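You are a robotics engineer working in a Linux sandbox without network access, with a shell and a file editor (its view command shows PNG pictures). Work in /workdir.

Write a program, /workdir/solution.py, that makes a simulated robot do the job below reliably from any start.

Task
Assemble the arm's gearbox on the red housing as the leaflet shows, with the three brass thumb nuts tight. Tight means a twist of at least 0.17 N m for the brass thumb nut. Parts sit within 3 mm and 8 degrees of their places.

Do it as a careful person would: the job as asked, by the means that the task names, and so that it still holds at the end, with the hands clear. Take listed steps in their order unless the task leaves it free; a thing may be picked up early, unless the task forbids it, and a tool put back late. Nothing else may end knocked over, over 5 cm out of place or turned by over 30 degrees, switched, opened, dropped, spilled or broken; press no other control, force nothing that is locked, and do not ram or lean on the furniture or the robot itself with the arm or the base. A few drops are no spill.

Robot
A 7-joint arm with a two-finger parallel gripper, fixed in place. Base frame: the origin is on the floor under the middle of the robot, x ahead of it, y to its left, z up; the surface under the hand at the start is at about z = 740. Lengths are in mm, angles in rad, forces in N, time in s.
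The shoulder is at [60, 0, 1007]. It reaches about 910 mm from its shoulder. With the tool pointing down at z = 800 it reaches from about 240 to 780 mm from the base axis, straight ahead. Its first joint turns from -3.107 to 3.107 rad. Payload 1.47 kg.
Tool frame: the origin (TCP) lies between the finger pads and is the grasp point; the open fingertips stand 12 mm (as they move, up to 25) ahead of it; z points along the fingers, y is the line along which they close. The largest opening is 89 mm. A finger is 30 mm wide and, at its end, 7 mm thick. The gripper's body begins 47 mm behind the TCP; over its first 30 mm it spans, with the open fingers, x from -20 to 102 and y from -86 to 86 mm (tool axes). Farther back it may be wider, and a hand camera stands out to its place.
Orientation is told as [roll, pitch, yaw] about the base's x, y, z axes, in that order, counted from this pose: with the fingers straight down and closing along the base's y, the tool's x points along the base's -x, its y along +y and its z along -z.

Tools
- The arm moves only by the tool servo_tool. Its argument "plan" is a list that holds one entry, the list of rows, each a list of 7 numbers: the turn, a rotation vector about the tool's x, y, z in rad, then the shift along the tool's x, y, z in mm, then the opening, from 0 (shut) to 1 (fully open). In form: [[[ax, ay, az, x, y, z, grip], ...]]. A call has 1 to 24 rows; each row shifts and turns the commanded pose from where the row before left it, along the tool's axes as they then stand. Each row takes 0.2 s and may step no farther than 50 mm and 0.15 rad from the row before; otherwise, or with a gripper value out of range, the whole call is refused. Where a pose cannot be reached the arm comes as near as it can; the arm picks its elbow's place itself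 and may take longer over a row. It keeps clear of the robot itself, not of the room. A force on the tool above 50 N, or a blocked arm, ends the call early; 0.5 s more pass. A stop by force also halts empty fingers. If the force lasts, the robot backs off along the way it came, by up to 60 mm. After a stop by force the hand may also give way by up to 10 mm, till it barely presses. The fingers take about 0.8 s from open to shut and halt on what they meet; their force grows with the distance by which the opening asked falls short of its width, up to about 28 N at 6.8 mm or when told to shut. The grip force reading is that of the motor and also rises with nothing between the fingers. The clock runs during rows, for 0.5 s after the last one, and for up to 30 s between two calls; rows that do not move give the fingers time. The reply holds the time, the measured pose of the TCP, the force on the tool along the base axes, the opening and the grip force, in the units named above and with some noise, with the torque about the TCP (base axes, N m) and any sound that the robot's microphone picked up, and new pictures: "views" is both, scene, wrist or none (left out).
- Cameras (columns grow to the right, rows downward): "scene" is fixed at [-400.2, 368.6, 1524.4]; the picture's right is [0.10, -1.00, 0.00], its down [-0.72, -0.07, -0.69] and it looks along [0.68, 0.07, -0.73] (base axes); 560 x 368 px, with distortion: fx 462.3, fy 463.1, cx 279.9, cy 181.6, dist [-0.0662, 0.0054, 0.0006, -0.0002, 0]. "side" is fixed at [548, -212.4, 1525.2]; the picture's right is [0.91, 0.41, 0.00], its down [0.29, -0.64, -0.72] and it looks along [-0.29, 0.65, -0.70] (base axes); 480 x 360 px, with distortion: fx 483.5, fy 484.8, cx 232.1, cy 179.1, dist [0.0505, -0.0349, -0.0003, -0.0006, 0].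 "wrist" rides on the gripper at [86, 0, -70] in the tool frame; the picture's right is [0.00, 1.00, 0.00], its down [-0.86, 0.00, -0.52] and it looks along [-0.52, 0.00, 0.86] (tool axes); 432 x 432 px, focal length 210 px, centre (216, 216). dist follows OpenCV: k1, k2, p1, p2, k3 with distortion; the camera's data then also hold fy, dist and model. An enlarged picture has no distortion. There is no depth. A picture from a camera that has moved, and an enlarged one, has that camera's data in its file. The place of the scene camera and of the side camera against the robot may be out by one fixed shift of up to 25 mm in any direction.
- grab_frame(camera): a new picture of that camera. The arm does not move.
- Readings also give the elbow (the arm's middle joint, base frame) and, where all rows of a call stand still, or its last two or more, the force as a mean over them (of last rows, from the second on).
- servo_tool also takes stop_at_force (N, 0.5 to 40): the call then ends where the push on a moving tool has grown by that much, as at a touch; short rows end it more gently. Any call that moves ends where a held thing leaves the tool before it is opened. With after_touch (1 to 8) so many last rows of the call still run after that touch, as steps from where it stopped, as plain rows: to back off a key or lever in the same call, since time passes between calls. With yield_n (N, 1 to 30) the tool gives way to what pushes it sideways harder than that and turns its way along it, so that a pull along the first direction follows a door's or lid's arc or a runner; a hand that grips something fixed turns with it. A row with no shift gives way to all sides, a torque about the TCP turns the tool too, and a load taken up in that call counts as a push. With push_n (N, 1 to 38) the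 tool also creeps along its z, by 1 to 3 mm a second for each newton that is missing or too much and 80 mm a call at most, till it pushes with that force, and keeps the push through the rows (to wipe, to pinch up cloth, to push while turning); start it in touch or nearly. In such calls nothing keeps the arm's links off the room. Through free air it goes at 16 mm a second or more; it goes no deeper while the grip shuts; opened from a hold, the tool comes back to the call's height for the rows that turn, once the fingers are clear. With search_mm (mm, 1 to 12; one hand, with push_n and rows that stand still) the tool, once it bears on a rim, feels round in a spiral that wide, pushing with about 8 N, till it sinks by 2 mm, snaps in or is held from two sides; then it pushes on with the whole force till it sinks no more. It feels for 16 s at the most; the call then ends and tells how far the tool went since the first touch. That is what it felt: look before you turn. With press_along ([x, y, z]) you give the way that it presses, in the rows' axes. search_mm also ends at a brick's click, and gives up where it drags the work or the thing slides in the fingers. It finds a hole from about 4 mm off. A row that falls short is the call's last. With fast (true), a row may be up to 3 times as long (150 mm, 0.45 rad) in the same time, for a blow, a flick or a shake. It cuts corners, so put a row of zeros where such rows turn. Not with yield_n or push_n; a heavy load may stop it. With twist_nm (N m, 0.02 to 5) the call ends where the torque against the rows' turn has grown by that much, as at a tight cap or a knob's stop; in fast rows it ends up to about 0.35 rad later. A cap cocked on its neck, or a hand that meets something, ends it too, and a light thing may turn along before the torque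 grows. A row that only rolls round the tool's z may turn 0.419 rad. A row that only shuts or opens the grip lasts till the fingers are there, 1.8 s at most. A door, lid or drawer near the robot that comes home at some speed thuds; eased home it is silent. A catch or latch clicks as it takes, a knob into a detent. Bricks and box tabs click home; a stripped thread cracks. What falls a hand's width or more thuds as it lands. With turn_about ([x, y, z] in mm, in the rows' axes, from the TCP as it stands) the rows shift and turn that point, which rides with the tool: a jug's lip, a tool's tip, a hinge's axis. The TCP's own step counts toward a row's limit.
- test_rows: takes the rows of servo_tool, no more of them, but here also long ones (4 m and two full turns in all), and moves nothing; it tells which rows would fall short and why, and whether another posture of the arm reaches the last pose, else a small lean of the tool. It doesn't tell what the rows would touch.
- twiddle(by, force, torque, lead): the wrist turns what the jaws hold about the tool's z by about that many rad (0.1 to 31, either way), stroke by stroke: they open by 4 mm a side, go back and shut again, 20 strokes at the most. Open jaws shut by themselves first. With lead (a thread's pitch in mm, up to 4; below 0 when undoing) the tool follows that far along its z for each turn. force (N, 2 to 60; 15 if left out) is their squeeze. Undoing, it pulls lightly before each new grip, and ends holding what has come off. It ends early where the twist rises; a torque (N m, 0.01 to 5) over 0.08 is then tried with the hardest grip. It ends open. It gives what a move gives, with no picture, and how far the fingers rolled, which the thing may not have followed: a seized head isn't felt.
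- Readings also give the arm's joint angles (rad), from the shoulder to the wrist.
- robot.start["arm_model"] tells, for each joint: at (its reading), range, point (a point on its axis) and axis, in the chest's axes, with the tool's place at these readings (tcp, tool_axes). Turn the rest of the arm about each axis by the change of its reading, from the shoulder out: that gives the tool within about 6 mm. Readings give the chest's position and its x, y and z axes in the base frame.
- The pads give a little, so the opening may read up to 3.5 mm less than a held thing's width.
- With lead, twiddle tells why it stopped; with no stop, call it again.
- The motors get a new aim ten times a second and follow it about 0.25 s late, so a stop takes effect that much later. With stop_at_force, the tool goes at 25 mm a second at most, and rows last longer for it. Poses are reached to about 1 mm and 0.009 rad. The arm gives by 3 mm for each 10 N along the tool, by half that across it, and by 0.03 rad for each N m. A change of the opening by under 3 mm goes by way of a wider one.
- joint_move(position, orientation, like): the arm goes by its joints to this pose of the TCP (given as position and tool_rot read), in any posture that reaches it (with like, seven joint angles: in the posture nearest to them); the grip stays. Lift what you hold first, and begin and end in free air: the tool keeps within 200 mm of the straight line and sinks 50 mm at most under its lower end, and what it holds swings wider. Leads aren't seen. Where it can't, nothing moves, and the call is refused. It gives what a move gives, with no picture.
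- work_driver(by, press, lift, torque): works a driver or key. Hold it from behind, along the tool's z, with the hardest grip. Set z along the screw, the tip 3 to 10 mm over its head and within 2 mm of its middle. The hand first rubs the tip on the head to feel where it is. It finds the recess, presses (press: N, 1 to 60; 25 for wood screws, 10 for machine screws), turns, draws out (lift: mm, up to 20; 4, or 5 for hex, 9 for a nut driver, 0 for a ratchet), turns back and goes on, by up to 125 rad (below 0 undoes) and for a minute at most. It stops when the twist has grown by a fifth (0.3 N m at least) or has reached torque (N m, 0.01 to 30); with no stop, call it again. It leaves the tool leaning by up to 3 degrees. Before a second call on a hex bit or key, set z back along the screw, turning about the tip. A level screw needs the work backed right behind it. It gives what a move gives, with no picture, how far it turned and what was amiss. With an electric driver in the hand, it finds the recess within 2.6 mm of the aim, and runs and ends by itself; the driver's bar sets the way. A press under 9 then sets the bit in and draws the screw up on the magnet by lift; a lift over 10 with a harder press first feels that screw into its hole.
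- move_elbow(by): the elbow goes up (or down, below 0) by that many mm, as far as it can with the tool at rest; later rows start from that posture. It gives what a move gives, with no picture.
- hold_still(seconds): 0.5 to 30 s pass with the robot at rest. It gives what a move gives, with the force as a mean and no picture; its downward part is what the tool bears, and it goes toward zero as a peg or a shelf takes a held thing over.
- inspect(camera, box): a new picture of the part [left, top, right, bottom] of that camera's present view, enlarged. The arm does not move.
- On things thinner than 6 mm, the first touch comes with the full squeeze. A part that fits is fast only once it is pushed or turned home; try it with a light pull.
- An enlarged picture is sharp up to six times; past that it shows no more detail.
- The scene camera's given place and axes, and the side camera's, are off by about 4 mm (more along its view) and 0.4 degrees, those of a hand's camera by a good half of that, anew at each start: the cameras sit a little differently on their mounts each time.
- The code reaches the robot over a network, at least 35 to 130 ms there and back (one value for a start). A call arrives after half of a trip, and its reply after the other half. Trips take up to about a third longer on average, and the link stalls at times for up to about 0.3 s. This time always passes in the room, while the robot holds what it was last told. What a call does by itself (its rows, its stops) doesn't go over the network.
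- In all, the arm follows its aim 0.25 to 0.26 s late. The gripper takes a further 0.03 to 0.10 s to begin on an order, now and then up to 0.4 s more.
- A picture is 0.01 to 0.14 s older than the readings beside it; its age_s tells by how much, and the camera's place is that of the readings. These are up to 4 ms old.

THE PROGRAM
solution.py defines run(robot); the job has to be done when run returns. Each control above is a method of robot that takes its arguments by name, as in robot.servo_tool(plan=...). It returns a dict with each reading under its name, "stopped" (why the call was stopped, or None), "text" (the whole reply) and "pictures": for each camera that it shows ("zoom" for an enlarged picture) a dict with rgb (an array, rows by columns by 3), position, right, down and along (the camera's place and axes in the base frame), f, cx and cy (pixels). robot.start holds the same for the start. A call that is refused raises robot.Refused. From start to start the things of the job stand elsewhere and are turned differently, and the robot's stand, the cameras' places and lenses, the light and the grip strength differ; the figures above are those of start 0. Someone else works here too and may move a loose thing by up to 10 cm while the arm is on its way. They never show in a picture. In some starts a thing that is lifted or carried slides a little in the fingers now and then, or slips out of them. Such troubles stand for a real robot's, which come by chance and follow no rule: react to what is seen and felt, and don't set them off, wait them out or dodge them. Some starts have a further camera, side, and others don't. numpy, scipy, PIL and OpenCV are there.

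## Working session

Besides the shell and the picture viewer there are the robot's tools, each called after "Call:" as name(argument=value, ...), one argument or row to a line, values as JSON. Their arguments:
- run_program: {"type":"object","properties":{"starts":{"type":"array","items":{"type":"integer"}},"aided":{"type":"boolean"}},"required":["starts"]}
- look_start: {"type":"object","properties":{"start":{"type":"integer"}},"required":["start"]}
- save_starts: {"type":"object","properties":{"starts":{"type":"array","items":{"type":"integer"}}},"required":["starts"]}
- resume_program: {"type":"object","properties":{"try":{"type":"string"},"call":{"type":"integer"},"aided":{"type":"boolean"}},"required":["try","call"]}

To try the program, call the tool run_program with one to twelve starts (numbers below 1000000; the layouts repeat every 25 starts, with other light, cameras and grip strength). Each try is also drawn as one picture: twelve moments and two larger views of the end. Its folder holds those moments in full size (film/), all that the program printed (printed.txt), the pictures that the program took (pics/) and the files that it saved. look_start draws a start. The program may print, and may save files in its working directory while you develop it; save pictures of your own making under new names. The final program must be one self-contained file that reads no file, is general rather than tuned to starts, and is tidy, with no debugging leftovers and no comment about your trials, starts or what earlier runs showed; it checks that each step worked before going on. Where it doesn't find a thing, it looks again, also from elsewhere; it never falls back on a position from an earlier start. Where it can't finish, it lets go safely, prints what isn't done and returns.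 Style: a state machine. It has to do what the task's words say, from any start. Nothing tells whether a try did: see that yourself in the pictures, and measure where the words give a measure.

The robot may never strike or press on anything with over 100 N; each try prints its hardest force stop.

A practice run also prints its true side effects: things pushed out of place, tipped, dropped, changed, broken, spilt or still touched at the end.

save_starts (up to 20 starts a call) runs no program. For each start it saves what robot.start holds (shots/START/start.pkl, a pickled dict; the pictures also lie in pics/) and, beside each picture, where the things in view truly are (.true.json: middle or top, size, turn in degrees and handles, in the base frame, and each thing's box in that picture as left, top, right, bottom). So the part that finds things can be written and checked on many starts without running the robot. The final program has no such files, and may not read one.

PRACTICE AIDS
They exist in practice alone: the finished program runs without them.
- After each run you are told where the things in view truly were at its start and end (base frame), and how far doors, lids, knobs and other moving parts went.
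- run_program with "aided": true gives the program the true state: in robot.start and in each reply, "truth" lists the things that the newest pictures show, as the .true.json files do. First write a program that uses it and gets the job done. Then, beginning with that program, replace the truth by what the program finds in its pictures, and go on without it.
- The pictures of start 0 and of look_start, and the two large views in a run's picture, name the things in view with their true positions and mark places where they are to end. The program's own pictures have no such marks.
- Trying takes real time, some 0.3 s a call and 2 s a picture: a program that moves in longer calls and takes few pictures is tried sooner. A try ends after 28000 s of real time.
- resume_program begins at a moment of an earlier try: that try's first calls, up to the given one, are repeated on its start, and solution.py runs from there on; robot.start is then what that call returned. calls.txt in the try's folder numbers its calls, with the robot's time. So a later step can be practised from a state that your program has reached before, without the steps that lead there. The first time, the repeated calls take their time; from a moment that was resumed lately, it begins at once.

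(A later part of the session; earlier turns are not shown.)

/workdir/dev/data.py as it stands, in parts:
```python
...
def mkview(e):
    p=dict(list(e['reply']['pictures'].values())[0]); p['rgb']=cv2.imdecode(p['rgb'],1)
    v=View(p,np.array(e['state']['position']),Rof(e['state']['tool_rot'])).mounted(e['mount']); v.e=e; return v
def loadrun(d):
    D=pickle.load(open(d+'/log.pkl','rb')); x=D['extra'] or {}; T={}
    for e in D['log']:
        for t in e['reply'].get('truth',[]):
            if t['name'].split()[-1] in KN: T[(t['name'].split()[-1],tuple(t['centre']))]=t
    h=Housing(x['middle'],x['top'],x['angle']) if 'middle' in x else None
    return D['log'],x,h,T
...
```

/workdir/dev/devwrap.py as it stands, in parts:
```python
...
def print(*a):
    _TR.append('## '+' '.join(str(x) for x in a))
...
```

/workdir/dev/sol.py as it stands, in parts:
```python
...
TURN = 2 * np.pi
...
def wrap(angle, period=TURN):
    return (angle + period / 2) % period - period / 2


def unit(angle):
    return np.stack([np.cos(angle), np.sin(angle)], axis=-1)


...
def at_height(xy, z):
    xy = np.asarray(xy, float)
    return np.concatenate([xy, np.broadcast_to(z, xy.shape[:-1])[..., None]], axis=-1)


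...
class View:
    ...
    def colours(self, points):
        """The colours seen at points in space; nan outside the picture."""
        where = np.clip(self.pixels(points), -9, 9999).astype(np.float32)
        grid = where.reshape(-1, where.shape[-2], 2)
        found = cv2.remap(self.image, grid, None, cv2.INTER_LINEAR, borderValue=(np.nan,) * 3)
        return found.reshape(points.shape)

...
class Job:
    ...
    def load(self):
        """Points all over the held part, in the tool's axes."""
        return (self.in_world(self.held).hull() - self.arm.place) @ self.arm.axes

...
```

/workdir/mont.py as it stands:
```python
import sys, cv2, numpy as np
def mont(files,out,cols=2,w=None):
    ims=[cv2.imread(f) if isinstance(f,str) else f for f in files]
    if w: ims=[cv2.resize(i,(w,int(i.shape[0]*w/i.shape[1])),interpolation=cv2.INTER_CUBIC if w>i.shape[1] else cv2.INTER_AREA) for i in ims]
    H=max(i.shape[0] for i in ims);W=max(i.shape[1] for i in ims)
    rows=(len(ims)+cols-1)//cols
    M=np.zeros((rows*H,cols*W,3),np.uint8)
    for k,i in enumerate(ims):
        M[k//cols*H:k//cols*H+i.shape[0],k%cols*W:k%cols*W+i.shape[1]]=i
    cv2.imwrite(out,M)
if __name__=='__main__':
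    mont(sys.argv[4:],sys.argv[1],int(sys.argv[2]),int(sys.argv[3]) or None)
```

```bash
cd /workdir/dev; cat s2_vision.py
```

```text
# ---------------------------------------------------------------- pictures

class View:
    """A picture with its lens and the camera's place."""

    def __init__(self, picture, place=None, axes=None):
        self.image = picture["rgb"].astype(np.float32)
        self.focal = np.array([picture["f"], picture.get("fy", picture["f"])])
        self.centre = np.array([picture["cx"], picture["cy"]]) - 0.5
        self.distortion = picture.get("dist", [0.0, 0.0])[:2]
        self.tool_place, self.tool_axes = place, axes
        self.eye = np.array(picture["position"], float)
        self.axes = np.array([picture["right"], picture["down"], picture["along"]], float).T

    def mounted(self, mount):
        """Places a hand camera's view from the tool's pose and the mount's six errors."""
        self.eye, self.axes = camera_pose(self.tool_place, self.tool_axes, mount)
        return self

    def pixels(self, points):
        local = (points - self.eye) @ self.axes
        flat = local[..., :2] / np.maximum(local[..., 2:], 1e-3)
        square = np.minimum((flat ** 2).sum(-1, keepdims=True), 2.0)
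        k1, k2 = self.distortion
        return self.centre + self.focal * flat * (1 + k1 * square + k2 * square ** 2)

    def on_level(self, pixels, z):
        """Where the rays through these pixels meet the level z."""
        rays = at_height((pixels - self.centre) / self.focal, 1.0) @ self.axes.T
        return (self.eye + rays * ((z - self.eye[2]) / rays[..., 2])[..., None])[..., :2]

    def colours(self, points):
        """The colours seen at points in space; nan outside the picture."""
        where = np.clip(self.pixels(points), -9, 9999).astype(np.float32)
        grid = where.reshape(-1, where.shape[-2], 2)
        found = cv2.remap(self.image, grid, None, cv2.INTER_LINEAR, borderValue=(np.nan,) * 3)
        return found.reshape(points.shape)

    def plan(self, middle, half, z, step):
        """The level z seen from straight above: the grid's places and their colours."""
        line = np.arange(-round(half / step), round(half / step) + 1) * step
        grid = np.stack(np.meshgrid(middle[0] + line, middle[1] + line), axis=-1)
        return grid, self.colours(at_height(grid, z))

    def edges(self, points, normals, reach, feature=None):
        """Along each normal, the place where the feature falls (or the colour changes) most
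        steeply, and how steeply."""
        line, step = np.linspace(-reach, reach, 41, retstep=True)
        profile = self.colours(points[:, None] + line[:, None] * normals[:, None])
        values = feature(profile) if feature else np.sqrt(profile + 10) / 5
        slope = gaussian_filter1d(values, max(1.0, 0.12 / step), axis=1, order=1) / step
        fall = np.nan_to_num(-slope if feature else length(slope))
        best = np.clip(fall.argmax(axis=1), 1, 39)
        before, peak, after = (fall[np.arange(len(best)), best + k] for k in (-1, 0, 1))
        fine = np.clip(0.5 * (before - after) / np.minimum(before - 2 * peak + after, -1e-9), -1, 1)
        return line[best] + step * fine, np.where(np.isfinite(profile).all(axis=(1, 2)), peak, 0.0)


def camera_pose(tool_place, axes, mount):
    return (tool_place + axes @ (CAMERA_PLACE + mount[:3]),
            axes @ CAMERA_AXES @ Rotation.from_rotvec(mount[3:]).as_matrix())


def redness(colour):
    r, g, b = np.moveaxis(colour, -1, 0)
    return np.clip((r - 1.4 * g - 0.6 * np.abs(g - b)) / (r + 25), 0, 1)


def greenness(colour):
    r, g, b = np.moveaxis(colour, -1, 0)
    return np.minimum(g - r, 2.5 * (g - b)) / (g + 15)


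def greyness(colour):
    return colour.min(axis=-1) / (colour.max(axis=-1) + 10)


def steel_on_red(colour):
    return np.clip((colour[..., 1] / (colour[..., 0] + 8) - 0.4) / 0.3, 0, 1)


def ring(radius, z, count=60, middle=(0.0, 0.0)):
    """Points of a level circle and their outward normals."""
    way = unit(np.arange(count) * TURN / count)
    return at_height(middle + radius * way, z), at_height(way, 0.0)


def contrast(view, points, normals, width):
    """How much the colour changes across each edge, from 0 to 1."""
    sides = [np.log(view.colours(points + sign * width * normals) + 25) for sign in (1, -1)]
    change = np.nan_to_num(length(sides[0] - sides[1]))
    return change / (change + 0.3)


def band_mean(values, inner, outer, step):
    """The mean of a plan's values over an annulus round every place."""
    line = np.arange(-np.ceil(outer / step), np.ceil(outer / step) + 1) * step
    distance = np.hypot(*np.meshgrid(line, line))
    kernel = ((distance >= inner) & (distance <= outer)).astype(np.float32)
    return cv2.filter2D(np.nan_to_num(values).astype(np.float32), -1, kernel / kernel.sum(),
                        borderType=cv2.BORDER_CONSTANT)


# ---------------------------------------------------------------- the housing

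@dataclass
class Housing:
    middle: np.ndarray
    top: float
    angle: float = 0.0

    @property
    def table(self):
        return self.top - PLATE_HEIGHT

    @property
    def pins(self):
        return self.middle + PIN_CIRCLE * unit(self.angle + PIN_ANGLES)

    @property
    def studs(self):
        return self.middle + STUD_CIRCLE * unit(self.angle + STUD_ANGLES)

    def hides(self, eye, point, margin=-3.0):
        """Whether the plate, or what stands on it, lies between the eye and a point below it."""
        levels = self.top + np.array([[-PLATE_THICKNESS], [15.0], [30.0]])
        shares = (levels - point[2]) / (eye[2] - point[2])
        return length((point + shares * (eye - point))[:, :2] - self.middle).min() < PLATE_RADIUS + margin


def spot_plate(view, around, half):
    """The likeliest place of the red plate in a view, and how well it fits (up to 1)."""
    grid, colour = view.plan(around, half, TABLE_GUESS + PLATE_HEIGHT, 3.0)
    red = (np.nan_to_num(redness(colour)) > 0.25).astype(np.float32)
    score = band_mean(red, 0, PLATE_RADIUS, 3.0) - band_mean(red, PLATE_RADIUS + 3, PLATE_RADIUS + 25, 3.0)
    best = np.unravel_index(score.argmax(), score.shape)
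    return grid[best], float(score[best])


def rim_pixels(view, housing, reach):
    """Pixels on the plate's upper edge, where that edge is its outline."""
    points, normals = ring(PLATE_RADIUS, housing.top, 90, housing.middle)
    shift, strength = view.edges(points, normals, reach, lambda c: c[..., 0] - c[..., 1])
    good = (((points - view.eye) * normals).sum(axis=1) > 5) & (strength > 0.3 * np.percentile(strength, 70))
    return view.pixels(points + shift[:, None] * normals)[good & (strength > 5)]


def pin_pixel(view, place, z):
    """The pixel in the middle of a pin's bright end, or None where it is not seen alone."""
    for _ in range(3):
        grid, colour = view.plan(place, 4.6, z, 0.2)
        weight = steel_on_red(colour) * (length(grid - place) < 4.6)
        area = weight.sum() * 0.04
        if not area > 5:
            return None
        place = (grid * weight[..., None]).sum(axis=(0, 1)) / weight.sum()
    return view.pixels(at_height(place, z)) if 18 < area < 38 else None


def housing_angle(views, housing):
    """The housing's turn, from the seven pins and then from the three studs."""
    def seen(angles, radius, z, feature):
        points = at_height(housing.middle + radius * unit(angles), housing.top + z)
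        return sum(np.nan_to_num(feature(view.colours(points))).sum(axis=1) for view in views)

    trials = np.radians(np.arange(0, 360 / 7, 0.25))
    score = sum(seen(trials[:, None] + PIN_ANGLES, PIN_CIRCLE + d, PIN_TOP - 1, steel_on_red) for d in (-2, 0, 2))
    trials = trials[gaussian_filter1d(score, 6, mode="wrap").argmax()] + PIN_ANGLES
    score = sum(seen(trials[:, None] + STUD_ANGLES, STUD_CIRCLE, z, greyness) for z in range(26, 41, 2))
    return trials[score.argmax()]


def calibrate(views, housing):
    """Fits the housing's pose and the camera's mount to several views of the bare housing."""
    def model(x):
        return Housing(x[:2], x[2], x[3]), x[4:]

    def misfit(x):
        housing, mount = model(x)
        errors = [mount[:3] / 30, mount[3:] / 0.1, [(housing.table - TABLE_GUESS) / 10]]
        for view, rim, pins in observed:
            view.mounted(mount)
            errors.append(0.5 * (length(view.on_level(rim, housing.top) - housing.middle) - PLATE_RADIUS + 0.2))
            errors += [view.on_level(pixel, housing.top + PIN_TOP - 1) - housing.pins[k] for k, pixel in pins]
        return np.concatenate(errors)

    x = np.r_[housing.middle, housing.top, np.zeros(7)]
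    for stage, reach in enumerate((10, 4, 2, 1.5)):
        housing, mount = model(x)
        views = [view.mounted(mount) for view in views]
        if stage == 2:
            x[3] = housing.angle = housing_angle(views, housing)
        observed = []
        for view in views:
            pins = [(k, pin_pixel(view, pin, housing.top + PIN_TOP - 1))
                    for k, pin in enumerate(housing.pins) if stage >= 2]
            observed.append((view, rim_pixels(view, housing, reach), [p for p in pins if p[1] is not None]))
        fit = least_squares(misfit, x, loss="soft_l1", f_scale=0.2, x_scale=[1, 1, 1, 0.01, 1, 1, 1, 0.01, 0.01, 0.01])
        x = fit.x
    pins_seen = sum(len(pins) for _, _, pins in observed)
    if pins_seen < 3 * len(views) or np.median(np.abs(fit.fun)) > 0.25:
        raise Setback("the pictures do not fit the housing")
    return model(x)


def shaft_flat(view, housing):
    """The direction in which the flat of the drive shaft faces."""
    points, normals = ring(3.6, housing.top + SHAFT_TOP - 0.7, 120, housing.middle)
    shift, _ = view.edges(points, normals, 1.8, steel_on_red)
    outline = points[:, :2] + shift[:, None] * normals[:, :2] - housing.middle

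    def misfit(x):
        local = outline - x[:2]
        return np.maximum(length(local) - 4.0, local @ unit(x[2]) - 3.0) - x[3]

    fits = [least_squares(misfit, [0, 0, angle, 0], loss="soft_l1", f_scale=0.05)
            for angle in np.arange(8) * TURN / 8]
    best = min(fits, key=lambda fit: fit.cost)
    if np.abs(best.fun).mean() > 0.2:
        raise Setback("the shaft's flat is not clear")
    return best.x[2]


def mat_direction(view, housing):
    """The direction from the robot across the green mat."""
    grid, colour = view.plan(housing.middle, 330, housing.table, 3.0)
    green = (np.nan_to_num(greenness(colour)) > 0.12).astype(np.uint8)
    offsets = (grid - housing.middle)[cv2.morphologyEx(green, cv2.MORPH_OPEN, np.ones((3, 3), np.uint8)) > 0]
    if len(offsets) < 3000:
        return azimuth(housing.middle)
    trials = azimuth(housing.middle) + np.radians(np.arange(-44, 45))
    return trials[np.ptp(np.percentile(offsets @ unit(trials).T, [1.5, 98.5], axis=0), axis=0).argmin()]


class Leaflet(namedtuple("Leaflet", "foot facing quality")):
    """The middle of its lower edge, and the direction from its front to its back."""

    def gap(self, points):
        back, side, rise = np.moveaxis((points - self.foot) @ about_z(self.facing), -1, 0)
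        return np.max([LEAFLET_SLOPE * rise - back, np.abs(side) - LEAFLET_HALF_WIDTH, rise - LEAFLET_HEIGHT], axis=0)

    def hides(self, eye, point):
        return self.gap(np.linspace(eye, point, 30)).min() < 0


def find_leaflet(view, housing, outward):
    """Fits the leaflet's lower edge and sides to a view."""
    across, up = np.linspace(-0.95, 0.95, 12) * LEAFLET_HALF_WIDTH, np.linspace(5, 90, 6)
    slant = np.array([LEAFLET_SLOPE, 0, 1])
    points = np.array([[0, y, 0] for y in across]
                      + [[0, y, 0] + z * slant for y in (-LEAFLET_HALF_WIDTH, LEAFLET_HALF_WIDTH) for z in up])
    normals = np.array([[1, 0, 0]] * 12 + [[0, 1, 0]] * 12)
    places = np.stack(np.meshgrid(np.arange(130, 290, 3.0), np.arange(-130, 131, 4.0), 0), axis=-1).reshape(-1, 3)
    feet = at_height(housing.middle, housing.table) + places @ about_z(outward).T
    facings = outward + np.radians(np.arange(-14, 14.1, 1.0))
    scores = np.array([contrast(view, feet[:, None] + points @ about_z(facing).T, normals @ about_z(facing).T, 4.0)
                       .mean(axis=1) for facing in facings])
    facing, foot = np.unravel_index(scores.argmax(), scores.shape)
    return Leaflet(feet[foot], facings[facing], float(scores.max()))
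```

```bash
cd /workdir/dev; cat s2b_parts.py; cat an16.py; cat d6x.py; cat dbase.py; cat devwrap.py; cat data.py
```

```text
# ---------------------------------------------------------------- the parts

def hoop(radius, z, middle=(0.0, 0.0)):
    return ring(radius, z, int(np.clip(4 * radius, 24, 90)), middle)


def outline(xy, z):
    """Points and normals of a closed level curve."""
    along = np.roll(xy, -1, axis=0) - np.roll(xy, 1, axis=0)
    return at_height(xy, z), at_height(along[:, ::-1] * [1, -1] / length(along)[:, None], 0.0)


def d_hole():
    points, normals = ring(4.7, 11.8, 48, (-ECCENTRICITY, 0.0))
    flat = points[:, 0] > 0.7
    points[flat, 0], normals[flat] = 0.7, (1, 0, 0)
    return points, normals


def disc_lobes():
    angles = np.arange(120) * TURN / 120
    return outline((38 + 3 * np.cos(6 * angles) - 0.25 * np.cos(12 * angles))[:, None] * unit(angles), 8.0)


def brassiness(colour):
    r, g, b = np.moveaxis(colour, -1, 0)
    yellow = np.clip(4 * (g - b) / (r + 20), 0, 1) * (r > g)
    return np.maximum(yellow, np.clip((np.minimum(r, g) - 170) / 30, 0, 1))


def blueness(colour):
    r, g, b = np.moveaxis(colour, -1, 0)
    return np.clip(0.5 + 6 * (b - np.maximum(r, g)) / (b + 15), 0, 1)


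def paleness(colour):
    return np.clip((greyness(colour) - 0.55) / 0.12, 0, 1) * np.clip(colour.min(axis=-1) / 40 - 1.5, 0, 1)


def dullness(colour):
    r, g, _ = np.moveaxis(colour, -1, 0)
    return np.clip(2.5 - 10 * np.ptp(colour, axis=-1) / (g + 25), 0, 1) * (g - r < 0.15 * g + 2)


@dataclass(frozen=True, eq=False)
class Kind:
    """A kind of part. Heights count from its underside, angles from its marked direction."""
    name: str
    radius: float
    height: float
    waist: float          # the diameter that the fingers hold
    tips: float           # the height of the fingertips on it
    body: tuple           # (inner radius, outer radius, bottom, top) of the rings that it is made of
    circles: tuple        # (radius, height) of its clearest centred edges
    face: tuple           # (inner radius, outer radius, height) of an even face ...
    tint: object          # ... and the test for that face's colour
    marks: tuple = ()     # edges that tell its turn
    period: float = 0.0   # the turn after which it looks the same; 0 for a round part
    feet: float = 0.0     # how far out it stands on lobes or pins
    fine: tuple = ()      # circles that serve better from close by

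    @property
    def rims(self):
        """(radius, height) of the corners of its outline."""
        return [(outer, z) for _, outer, *ends in self.body for z in ends] + [(self.feet, 0.0)]

    @property
    def reversible(self):
        return len(self.body) == 1

    def holds(self, points, margin):
        """Whether points, in the part's axes, lie within a margin of its body or bore."""
        out, z = length(points[..., :2]), points[..., 2]
        return np.any([(out < outer + margin) & (z > bottom - margin) & (z < top + margin)
                       for _, outer, bottom, top in self.body], axis=0)

    def depth(self, axes):
        """How far it reaches below its centre, for each of these directions of its axis."""
        return np.max([radius * length(axes[..., :2]) - (z - self.height / 2) * axes[..., 2]
                       for radius, z in self.rims], axis=0)


SIXTHS = unit(np.arange(6) * TURN / 6)
CAM = Kind("cam", 10, 12, 20, 3, ((0, 10, 0, 12),), ((9.5, 11.8),), (6, 9, 12), brassiness, (d_hole(),), TURN)
BEARING = Kind("bearing", 15, 12, 30, 3, ((10.5, 15, 0, 12),), ((10.5, 12), (15, 12)), (12.2, 13.2, 12), blueness,
               fine=((11.6, 12), (13.8, 12)))
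DISC = Kind("disc", 41, 18, 40, 9.5, ((15.5, 38, 0, 8), (15.5, 19.7, 8, 18)), ((15.5, 18),), (16, 22, 18), blueness,
            (disc_lobes(), *(hoop(6.2, 8, 27 * way) for way in SIXTHS)), TURN / 6, 41)
ROLLER = Kind("roller", 8, 20, 16, 10, ((3.2, 8, 0, 20),), ((8, 19), (3.2, 19)), (4.5, 7, 20), paleness,
              fine=((7.55, 19.8), (3.7, 19.8)))
FLANGE = Kind("flange", 33, 48, 28, 30, ((0, 33, 16, 21), (5.3, 14, 21, 48)), ((32.5, 21), (5.3, 48)), (17, 31, 21),
              paleness, tuple(hoop(0.9, 21, 27 * way) for way in SIXTHS), TURN / 6, 30)
COVER = Kind("cover", 70, 17, 44, 6.5, ((39.7, 54, 0, 5), (15, 21.7, 0, 17)),
             ((54, 5), (39.7, 5), (21.5, 17), (15, 17)), (41, 52, 5), dullness,
             tuple(hoop(3.6, 5, STUD_CIRCLE * way) for way in SIXTHS[::2]), TURN / 3)
NUT = Kind("nut", 12, 14, 24, 4.5, ((3.6, 7, 0, 4.5), (3.6, 11.8, 4.5, 14)), ((11.35, 14), (3.9, 14)), (4.5, 10.5, 14),
           brassiness)
KINDS = (CAM, BEARING, DISC, ROLLER, FLANGE, COVER, NUT)


@dataclass(eq=False)
class Part:
    """A part, with the middle of its underside at `place`."""
    kind: Kind
    place: np.ndarray
    turn: float = 0.0
    quality: float = 0.0
    axis: tuple = (0.0, 0.0, 1.0)

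    @property
    def axes(self):
        hinge = at_height(unit(bearing_of(np.array(self.axis)) + TURN / 4), 0.0)
        return Rotation.from_rotvec(self.tilt * hinge).as_matrix() @ about_z(self.turn)

    @property
    def tilt(self):
        return np.arccos(np.clip(self.axis[2], -1, 1))

    @property
    def top(self):
        return self.place + self.kind.height * np.array(self.axis)

    @property
    def centre(self):
        return (self.place + self.top) / 2

    def placed(self, contours):
        """The points and normals of these edges where the part is."""
        points, normals = (np.concatenate(side) for side in zip(*contours))
        axes = self.axes
        return self.place + points @ axes.T, normals @ axes.T

    def hull(self):
        """Points all over the part's outside."""
        rings = [ring(radius, z, 8 + int(radius)) for rim, z in self.kind.rims
                 for radius in np.linspace(rim, 0, 2 + int(rim / 7))]
        if self.kind is COVER:
            rings += [ring(9, 0.0, 8, STUD_CIRCLE * way) for way in SIXTHS[::2]]
        return self.placed(rings)[0]


def edge_field(colour):
    """The direction of a plan's edges as a doubled angle, of size 1 where the edge is clear."""
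    shade = np.log(colour + 25)
    field = (np.nan_to_num(np.gradient(shade, axis=1) + 1j * np.gradient(shade, axis=0)) ** 2).sum(axis=-1)
    return field / (np.abs(field) + 0.012)


def roundness(field, radius, step):
    """For every place of a plan, how well its edges follow a circle round it (up to 1)."""
    line = np.arange(-np.ceil(radius / step) - 2, np.ceil(radius / step) + 3) * step
    offset = line + 1j * line[:, None]
    weight = np.exp(-0.5 * ((np.abs(offset) - radius) / (0.5 * step)) ** 2)
    kernel = weight / weight.sum() * np.exp(2j * np.angle(offset))
    return sum(cv2.filter2D(side(field).astype(np.float32), -1, side(kernel).astype(np.float32),
                            borderType=cv2.BORDER_CONSTANT) for side in (np.real, np.imag))


def spot_parts(view, kind, middle, half, level, step):
    """The likeliest places of a kind of part that stands on this level, the best first."""
    inner, outer, face = kind.face
    plans = {z: view.plan(middle, half + kind.radius, level + z, step) for z in {face, *(z for _, z in kind.circles)}}
    fields = {z: edge_field(plans[z][1]) for z in {z for _, z in kind.circles}}
    score = np.mean([roundness(fields[z], radius, step) for radius, z in kind.circles], axis=0)
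    grid, colour = plans[face]
    score *= band_mean(kind.tint(colour), inner, outer, step) * (np.abs(grid - middle[:2]).max(axis=-1) < half)
    peaks = (score > 0.2) & (score == cv2.dilate(score, np.ones((int(12 / step),) * 2, np.uint8)))
    return [Part(kind, at_height(grid[peaks][k], level), 0.0, float(score[peaks][k]))
            for k in np.argsort(-score[peaks])[:8]]


def find_turn(view, part, trials):
    """The one of these turns at which the part's marks show best."""
    edges = [Part(part.kind, part.place, turn).placed(part.kind.marks) for turn in trials]
    points, normals = (np.stack(side) for side in zip(*edges))
    return trials[contrast(view, points, normals, 0.8).mean(axis=1).argmax()]


def fit_edges(view, part, contours, reach, shown=None):
    """Shifts and turns the part till these edges lie on the picture's. Each edge may look a
    little wider or narrower than it is. The quality is the share of points that agree."""
    points, normals = part.placed(contours)
    group = np.repeat(np.eye(len(contours)), [len(c[0]) for c in contours], axis=0)
    shift, strength = view.edges(points, normals, reach)
    arm = points - part.place
    rates = np.c_[normals[:, :2], arm[:, 0] * normals[:, 1] - arm[:, 1] * normals[:, 0], group]
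    wanted = np.ones(len(points), bool) if shown is None else shown(points)
    trust = wanted * strength / (strength + 0.2)
    pixel = length(part.place - view.eye) / view.focal[0]
    scatter = 0.2 + 0.25 * pixel
    prior = np.diag(np.r_[0.01, 0.01, 1.0, np.full(len(contours), 0.3)])
    weight = trust
    for spread in scatter * np.array([4, 3, 2, 1.5, 1, 1, 1]):
        x = np.linalg.solve(rates.T @ (rates * weight[:, None]) + prior, rates.T @ (weight * shift))
        weight = trust / (1 + ((shift - rates @ x) / spread) ** 2) ** 2
    agree = (np.abs(shift - rates @ x) < 1.5 * scatter) & (np.abs(group @ x[3:]) < 0.8) & (strength > 0.08)
    return Part(part.kind, part.place + at_height(x[:2], 0.0), part.turn + x[2],
                float(agree[wanted].sum() / max(wanted.sum(), 1)))


def measure_part(view, part, shown=None, leeway=None):
    """The part's exact place and turn, from a guess that is good to about 2 mm.
    With `leeway`, its turn is known to that much."""
    kind = part.kind
    contours = [hoop(radius, z) for radius, z in kind.fine or kind.circles]
    part = fit_edges(view, part, contours, 1.1 if kind is BEARING else 2.0, shown)
    if kind.marks:
        span = kind.period / 2 if leeway is None else leeway
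        part.turn = find_turn(view, part, part.turn + np.arange(-span, span, kind.period / 120))
        contours += kind.marks
    for reach in (1.1, 1.0):
        part = fit_edges(view, part, contours, reach, shown)
    return part


def find_part(view, kind, around, half, shown=None):
    """The best fitting part of this kind near a place, on that place's level; or None."""
    spots = spot_parts(view, kind, around, half, around[2], 0.5)[:3]
    parts = [(spot.quality, measure_part(view, spot, shown)) for spot in spots]
    parts = [(score * part.quality, part) for score, part in parts if part.quality > 0.55]
    return max(parts, key=lambda pair: pair[0])[1] if parts else None


def loose_parts(view, middle, half, housing):
    """All parts that stand on the table in a view."""
    parts = []
    for kind in KINDS:
        for spot in spot_parts(view, kind, middle, half, housing.table, 0.9):
            if spot.quality > 0.33 and not housing.hides(view.eye, spot.top):
                part = measure_part(view, spot)
                part.quality *= spot.quality
                parts.append(part)
    return [part for part in parts if part.quality > (0.3 if part.kind in (BEARING, COVER) else 0.45)]


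def sift(parts):
    """Keeps one sighting of each place: a large part before a small one, else the clearest."""
    kept = []
    for part in sorted(parts, key=lambda part: (part.kind.radius < 30, -part.quality)):
        if all(length(part.place - other.place) > 0.75 * part.kind.radius + 0.9 * other.kind.radius
               or other.kind is COVER and cover_gap(other, part.place) > 5 for other in kept):
            kept.append(part)
    return kept


def cover_gap(cover, point):
    """How far a point lies outside the cover's ring and lugs."""
    lugs = cover.place[:2] + STUD_CIRCLE * unit(cover.turn + np.arange(3) * TURN / 3)
    return min(length(point[:2] - cover.place[:2]) - 54, length(point[:2] - lugs).min() - 9)
from data import *
for d in sorted(glob.glob(f'/workdir/runs/{sys.argv[1]}_start*')):
    log,x,h,T=loadrun(d); nom=round(np.degrees(h.angle)/45)*45; out=[]; last=None
    print(d[-11:],'angle',round(np.degrees(wrap(h.angle-np.radians(nom))),1),'flat',round(np.degrees(wrap(x['flat']-np.radians(nom))),1))
    for e in log:
        for t in e['reply'].get('truth',[]):
            if t['name']=='brass cam' and t['centre'][2]>800 and e['reply'].get('pictures'):
                y=round(np.degrees(wrap(np.radians(t['yaw']-nom))))
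                if y!=last: out.append(f"{e['n']} {e['tag']}: {y}"); last=y
    print('   ',' | '.join(out))
def run(robot):
    full=abs(robot.start['truth'][0]['centre'][0]-495)<1.5 if robot.start.get('truth') else False
    def hook(job,rec,state):
        if state==job.choose and job.todo and job.step.kind is COVER and not full: job.todo=[]
        if state in(job.check_hold,job.release,job.check_height) and job.step.kind is not NUT and (job.step.kind is not ROLLER or state==job.check_height):
            t=rec.tag; rec.tag='extra '+t; rec.grab_frame(camera='wrist'); rec.tag=t
    _drive(robot,hook)
_out=[]
def _drive(robot,hook=None,after=None):
    rec=_Rec(robot); job=Job(rec); _JOB.append(job); ex={}
    orig=job.advance
    def advance(state):
        rec.tag=state.__name__+' '+(job.part.kind.name if job.part else '')
        _TR.append('==== '+rec.tag); n=len(_TR)
        if hook: state=hook(job,rec,state) or state
        nxt=orig(state)
        if nxt==job.recover: _out.append('|'+state.__name__+' '+_TR[-1][3:32])
        if state==job.weigh_doubts: _out.append("DOUBT")
        if state==job.take_up: _out.append(f"{job.part.kind.name}:t{job.part.tilt:.1f},z{job.part.centre[2]-job.housing.table:.0f},d{length(job.part.centre[:2]-job.housing.middle):.0f}")
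        return nxt
    job.advance=advance
    try:
        job.run()
        if job.todo: _print([l for l in _TR if 'Not done' in l][0][:90])
        elif after: after(job,rec)
    except Exception as e:
        print(rec.tag,_tb.format_exc()[-900:]); _print('FAIL',rec.tag,_tb.format_exc()[-300:])
    finally:
        h=job.housing; ex.update(middle=h.middle,top=h.top,angle=h.angle,mount=job.mount,outward=job.outward,flat=job.flat,leaflet=tuple(job.leaflet),
            loose=[(p.kind.name,p.place,p.turn) for p in job.loose],fitted=[(p.kind.name,p.place,p.turn) for p in job.fitted])
        _finish(ex); _print(' '.join(_out)[-1100:].replace('it slipped out of the fin','SLIP').replace('it is not where it','moved'))


# ================= development only
import pickle as _pk, traceback as _tb, time as _tm
_LOG=[]
class _Rec:
    def __init__(s,robot): s._r=robot; s.start=robot.start; s.Refused=robot.Refused; s.last=robot.start; s.n=0; s.tag=''
    def __getattr__(s,name):
        f=getattr(s._r,name)
        def g(**k):
            s.n+=1
            r=f(**k)
            if 'position' in r: s.last=r
            if 'truth' in r: s.truth=r['truth']
            e=dict(n=s.n,name=name,tag=s.tag,args=k,reply={a:b for a,b in r.items()},state={a:b for a,b in s.last.items() if a not in('pictures','truth','arm_model')})
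            if r.get('pictures'):
                e['reply']['pictures']={c:{**p,'rgb':cv2.imencode('.png',p['rgb'])[1]} for c,p in r['pictures'].items()}
                if _JOB: e['mount']=_JOB[0].mount.copy()
            _LOG.append(e)
            if 'position' in r:
                o={a:b for a,b in k.items() if a!='plan'}
                extra=[l for l in r['text'].split('\n') if not l.startswith(('time_s','position','tool_rot','wrist_force','torque:','grip_width','finger_force','joint angles','elbow','chest','joints allow'))]
                _TR.append(f"{s.n} {r['time_s']} {name[:5]} {len(k['plan'][0]) if 'plan' in k else ''} {o or ''} p{r['position']} r{r['tool_rot']} F{r['wrist_force']} T{r['torque']} w{r['grip_width']}/{r['finger_force']} j3={r['joint angles'][2]} j7={r['joint angles'][6]} {' | '.join(extra)}")
            else: _TR.append(f"{s.n} {name} {k} {s.tag}")
            return r
        return g
_TR=[]; _JOB=[]
_print=print
def print(*a):
    _TR.append('## '+' '.join(str(x) for x in a))
np.set_printoptions(precision=2,suppress=True,linewidth=200)
def _finish(extra=None):
    open('trace.txt','w').write('\n'.join(_TR)+'\n'); _pk.dump(dict(log=_LOG,extra=extra),open('log.pkl','wb'))
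import pickle,glob,sys,numpy as np,cv2
sys.path.insert(0,'/workdir')
from mont import mont
from sol import *
from lib0 import Rof
np.set_printoptions(precision=2,suppress=True,linewidth=200)
KN=('cam','bearing','disc','roller','flange','cover','nut')
def mkview(e):
    p=dict(list(e['reply']['pictures'].values())[0]); p['rgb']=cv2.imdecode(p['rgb'],1)
    v=View(p,np.array(e['state']['position']),Rof(e['state']['tool_rot'])).mounted(e['mount']); v.e=e; return v
def loadrun(d):
    D=pickle.load(open(d+'/log.pkl','rb')); x=D['extra'] or {}; T={}
    for e in D['log']:
        for t in e['reply'].get('truth',[]):
            if t['name'].split()[-1] in KN: T[(t['name'].split()[-1],tuple(t['centre']))]=t
    h=Housing(x['middle'],x['top'],x['angle']) if 'middle' in x else None
    return D['log'],x,h,T
def views(log,pred): return [mkview(e) for e in log if e['reply'].get('pictures') and pred(e['tag'])]
def bgr(v): return np.nan_to_num(v.image if hasattr(v,'image') else v).astype('u1')[...,::-1].copy()
RUNS=sorted(glob.glob('/workdir/runs/00[67]_*'))
```

```bash
cd /workdir/dev; OMP_NUM_THREADS=1 python3 an16.py 024; cat an15.py; cat an18.py; cat rawv.py; ls ../runs | tr '\n' ' '
```

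```text
024_start16 angle -0.2 flat -0.7
    48 extra check_hold cam: -2 | 72 extra release bearing: -1
024_start17 angle 0.1 flat -0.6
    69 extra check_hold cam: -1 | 72 extra release cam: 0 | 94 extra release bearing: -4
024_start18 angle -0.2 flat -0.4
    48 extra check_hold cam: -2 | 73 extra release bearing: -3 | 112 extra release disc: -1
024_start21 angle -0.1 flat -0.3
    48 extra check_hold cam: -2 | 91 extra release disc: 1
024_start39 angle 0.2 flat 0.4
    47 extra check_hold cam: 0 | 51 extra release cam: -6 | 72 extra release bearing: -3 | 91 extra release disc: -1
024_start44 angle 0.0 flat -0.1
    64 extra check_hold cam: -1 | 87 extra release bearing: -3 | 90 extra check_height bearing: -4 | 108 extra check_height disc: -3
from rawv import *
END={'021':{12:-137,13:-45,14:-45,15:-44,16:-46,17:170,18:-98,19:-91,20:-46,21:-42},'023':{45:-44,22:179,23:-89,24:-87,37:-132,39:-50,42:179,44:-90,130:-46,136:-92}}
import pickle; P=pickle.load(open('layouts.pkl','rb')); M={n:P[n][0] for n in P}; M.update({22:(200,-528),23:(478,200),24:(528,150)})
ims=[]
for r,E in END.items():
  for n,e in E.items():
    mid=np.array(M[n%25],float); nom=np.radians(round(e/45)*45); out=[]
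    for f in sorted(glob.glob(f'/workdir/runs/{r}_start{n}/pics/*_zoom.png'))[:45]:
        v=rawview(f); T=at_height(mid+3*unit(nom),798.); px=v.pixels((T+12*UP)[None])[0]
        if (abs(px-216)<90).all() and v.focal[0]>900:
            p=find_part(v,CAM,T,8)
            if p and p.quality>.5:
                out.append(f'{v.name[:3]}:{np.degrees(wrap(p.turn-nom)):.1f}/q{p.quality:.2f}/z{v.eye[2]:.0f}')
                if n in(17,18,39): im=v.image.astype('u1')[...,::-1].copy(); ims.append(cv2.putText(im,f'{n} '+out[-1][:9],(5,30),0,1,(255,255,255),2))
    print(r,n,'end',round(np.degrees(wrap(np.radians(e)-nom))),out)
mont(ims,'/workdir/tmp.png',4,330)
from rawv import *
END={'021':{12:-137,13:-45,14:-45,15:-44,16:-46,17:170,18:-98,19:-91,20:-46,21:-42},'023':{45:-44,22:179,23:-89,24:-87,37:-132,39:-50,42:179,44:-90,130:-46,136:-92}}
import pickle; P=pickle.load(open('layouts.pkl','rb')); M={n:P[n][0] for n in P}; M.update({22:(200,-528),23:(478,200),24:(528,150)})
ims=[]
for r,E in END.items():
  for n,e in E.items():
    mid=np.array(M[n%25],float); nom=np.radians(round(e/45)*45); out=[]
    for f in sorted(glob.glob(f'/workdir/runs/{r}_start{n}/pics/*_zoom.png'))[:70]:
        v=rawview(f); T=at_height(mid+3*unit(nom),798.)
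        if length(v.eye[:2]-mid)<15 and 965<v.eye[2]<978 and 450<v.focal[0]<800:
            p=find_part(v,DISC,T,8)
            if p:
                u,w=np.meshgrid(np.arange(-9,15,.1),np.arange(-12,12,.1)); c=v.colours(at_height(mid+u[...,None]*unit(nom)+w[...,None]*unit(nom-TURN/4),810.))
                im=np.nan_to_num(c).astype('u1')[...,::-1].copy(); ims.append(cv2.putText(im,f'{n} {np.degrees(wrap(np.radians(e)-nom)):.0f}',(5,20),0,.7,(255,255,255),2)); break
mont(ims,'/workdir/tmp.png',5,290)
import json,glob,sys,numpy as np,cv2
sys.path.insert(0,'/workdir')
from mont import mont
from sol import *
np.set_printoptions(precision=2,suppress=True,linewidth=200)
def rawview(png):
    p=json.load(open(png[:-4]+'.json')); p['rgb']=cv2.imread(png)[...,::-1].copy()
    if 'along' not in p: print(p)
    v=View(p); v.name=png.split('/')[-1]; return v
002_start0 003_start0 004_start0 005_start0 006_start25 006_start26 006_start27 006_start28 006_start29 006_start30 007_start10 007_start31 007_start32 007_start33 007_start34 007_start36 008_start31 009_start25 009_start26 009_start29 009_start30 010_start25 010_start26 010_start29 010_start30 011_start27 011_start28 011_start31 011_start32 011_start33 011_start34 011_start35 011_start36 012_start50 012_start51 012_start52 012_start53 012_start54 012_start55 012_start56 012_start57 013_start51 014_start51 014_start56 015_start76 015_start81 016_start53 016_start58 016_start59 016_start60 016_start61 016_start75 017_start77 017_start78 017_start79 017_start80 017_start82 017_start83 018_start100 018_start101 018_start102 018_start103 018_start104 018_start84 018_start85 018_start86 019_start100 019_start101 019_start102 019_start103 019_start104 019_start84 019_start85 019_start86 020_start105 020_start106 020_start107 020_start108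 020_start109 020_start110 020_start111 020_start125 021_start12 021_start13 021_start14 021_start15 021_start16 021_start17 021_start18 021_start19 021_start20 021_start21 023_start130 023_start136 023_start22 023_start23 023_start24 023_start37 023_start39 023_start42 023_start44 023_start45 024_start16 024_start17 024_start18 024_start21 024_start39 024_start44 
```

```bash
cd /workdir/dev; ls ../runs/020_start105 ../runs/024_start39 ../runs/021_start17; ls ../runs/021_start17/film | head; cat > an20.py <<'E'
from data import *
import os
for d in sorted(glob.glob('/workdir/runs/*')):
    if not os.path.exists(d+'/log.pkl'): continue
    try: log,x,h,T=loadrun(d)
    except Exception as e: continue
    out=[]
    for e in log:
        if e['reply'].get('pictures') and e['tag'] in('check_turn cam','check_turn disc'):
            t=[t['yaw'] for t in e['reply'].get('truth',[]) if t['name']=='brass cam']
            out.append((e['tag'][11:],t))
    if out: print(d[14:],out)
E
OMP_NUM_THREADS=1 python3 an20.py
```

```text
../runs/020_start105:
calls.txt
film
film.png
log.pkl
pics
printed.txt
solution.py
trace.txt

../runs/021_start17:
calls.txt
film
film.png
pics
printed.txt
solution.py

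../runs/024_start39:
calls.txt
film
film.png
log.pkl
pics
printed.txt
solution.py
trace.txt
00_0s.png
01_39s.png
02_82s.png
03_105s.png
04_154s.png
05_215s.png
06_305s.png
07_426s.png
08_680s.png
09_880s.png
012_start50 [('cam', []), ('disc', [])]
012_start51 [('cam', []), ('disc', [])]
012_start52 [('cam', []), ('disc', [])]
012_start53 [('cam', [])]
012_start54 [('cam', []), ('disc', [])]
012_start55 [('cam', []), ('disc', [])]
012_start56 [('cam', []), ('disc', [])]
012_start57 [('cam', []), ('disc', [])]
016_start53 [('cam', [-45.0]), ('disc', [-45.0])]
016_start58 [('cam', [-87.0]), ('disc', [-87.0])]
016_start59 [('cam', [-45.0]), ('disc', [-43.0])]
016_start60 [('cam', [-91.0])]
016_start61 [('cam', [-95.0]), ('disc', [-95.0])]
016_start75 [('cam', [-47.0])]
017_start77 [('cam', [-47.0]), ('disc', [-46.0])]
017_start78 [('cam', [-46.0]), ('disc', [-46.0])]
017_start80 [('cam', [-54.0]), ('disc', [-49.0])]
017_start82 [('cam', [-47.0]), ('disc', [-45.0])]
017_start83 [('cam', [-93.0]), ('disc', [-93.0])]
019_start102 [('cam', [-45.0])]
019_start103 [('cam', [-46.0]), ('disc', [-48.0])]
019_start104 [('cam', [-44.0]), ('disc', [-36.0])]
019_start84 [('cam', [-46.0]), ('disc', [-46.0])]
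019_start85 [('cam', [-92.0]), ('disc', [-89.0])]
019_start86 [('cam', [-90.0]), ('disc', [-89.0])]
020_start105 [('cam', []), ('disc', [])]
020_start106 [('cam', []), ('disc', [])]
020_start107 [('cam', []), ('disc', [])]
020_start108 [('cam', []), ('disc', [])]
020_start109 [('cam', []), ('disc', [])]
020_start110 [('cam', []), ('disc', [])]
020_start111 [('cam', []), ('disc', [])]
020_start125 [('cam', []), ('disc', [])]
024_start16 [('cam', [-47.0]), ('disc', [-46.0])]
024_start17 [('cam', [180.0]), ('disc', [176.0])]
024_start18 [('cam', [-92.0]), ('disc', [-91.0])]
024_start21 [('cam', [-47.0]), ('disc', [-44.0])]
024_start39 [('cam', [-51.0]), ('disc', [-46.0])]
024_start44 [('cam', [-91.0]), ('disc', [-93.0])]
```

```bash
cd /workdir/dev; cat > an21.py <<'E'
from data import *
import os
DS=[]
for d in sorted(glob.glob('/workdir/runs/*')):
    if not os.path.exists(d+'/log.pkl'): continue
    if int(d.split('/')[-1][:3])<12: continue
    try: log,x,h,T=loadrun(d)
    except Exception as e: continue
    for e in log:
        if e['reply'].get('pictures') and e['tag'] in('check_turn cam','check_turn disc'):
            t=[t for t in e['reply'].get('truth',[]) if t['name']=='brass cam']
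            e=dict(e); e['reply']={'pictures':e['reply']['pictures']}
            DS.append((d[14:],e['tag'][11:],t[0] if t else None,e,h.middle,h.top,h.angle,x['flat']))
pickle.dump(DS,open('camds.pkl','wb'))
E
OMP_NUM_THREADS=1 python3 an21.py; cat > an22.py <<'E'
from data import *
DS=pickle.load(open('camds.pkl','rb')); ims=[]
for name,tag,t,e,mid,top,ang,flat in DS:
    if not t or tag!=sys.argv[1]: continue
    v=mkview(e); nom=np.radians(round(np.degrees(ang)/45)*45)
    u,w=np.meshgrid(np.arange(-9,15,.1),np.arange(-12,12,.1)); c=v.colours(at_height(mid+u[...,None]*unit(nom)+w[...,None]*unit(nom-TURN/4),top+12.))
    im=np.nan_to_num(c).astype('u1')[...,::-1].copy(); ims.append(cv2.putText(im,f"{name[-6:]} {np.degrees(wrap(np.radians(t['yaw'])-nom)):.0f}",(5,20),0,.7,(255,255,255),2))
mont(ims,'/workdir/tmp.png',6,240)
E
OMP_NUM_THREADS=1 python3 an22.py cam
```

```text
(no output)
```

View /workdir/tmp.png

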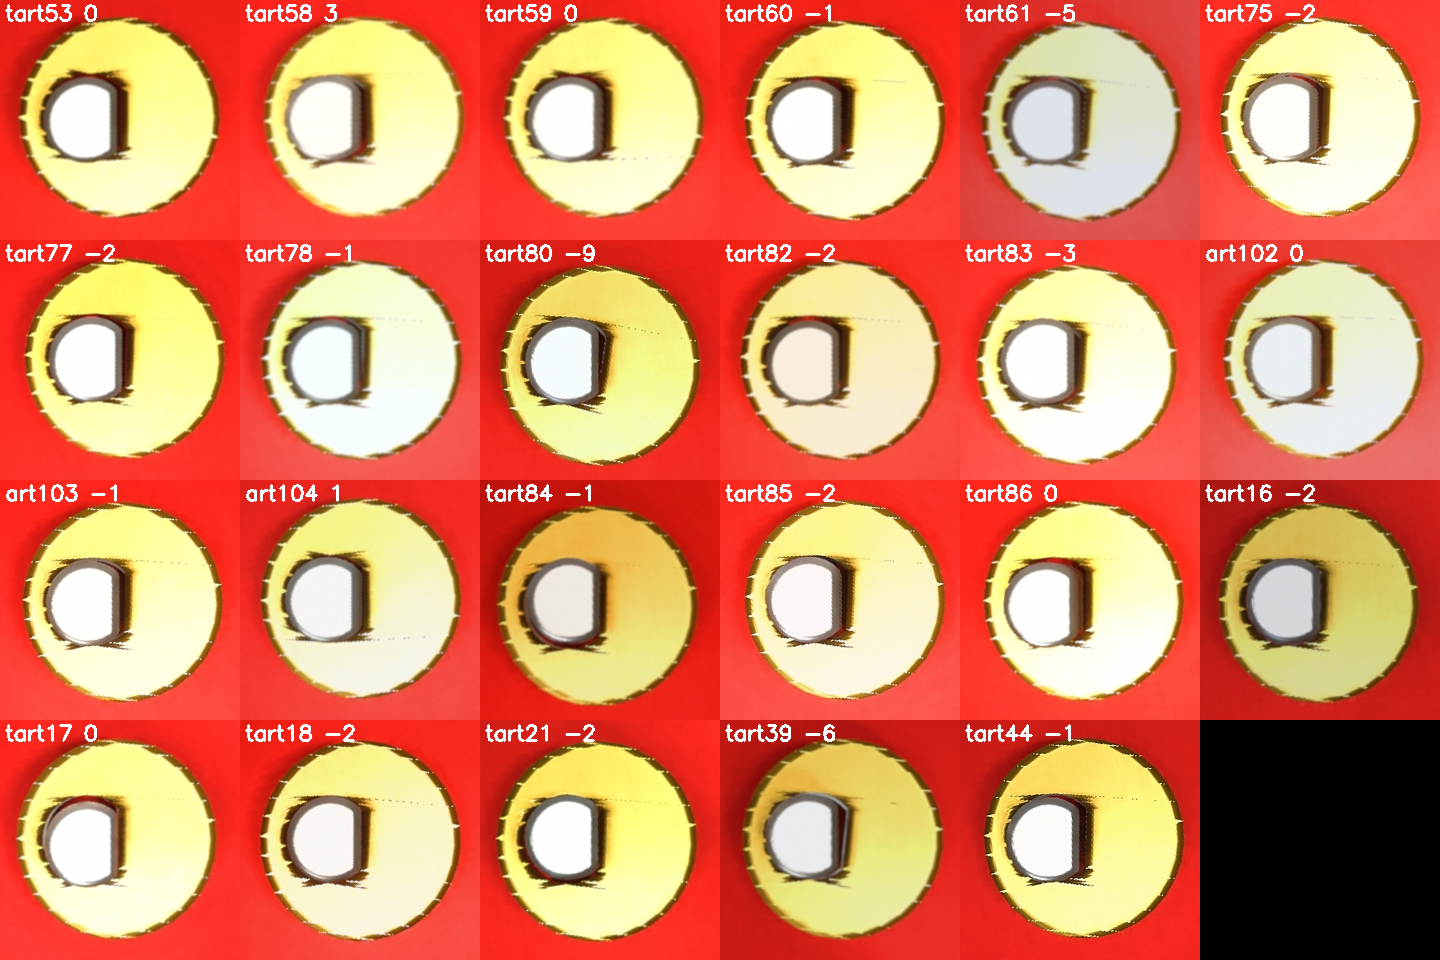

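```bash
cd /workdir/dev; OMP_NUM_THREADS=1 python3 an22.py disc
```

```text
(no output)
```

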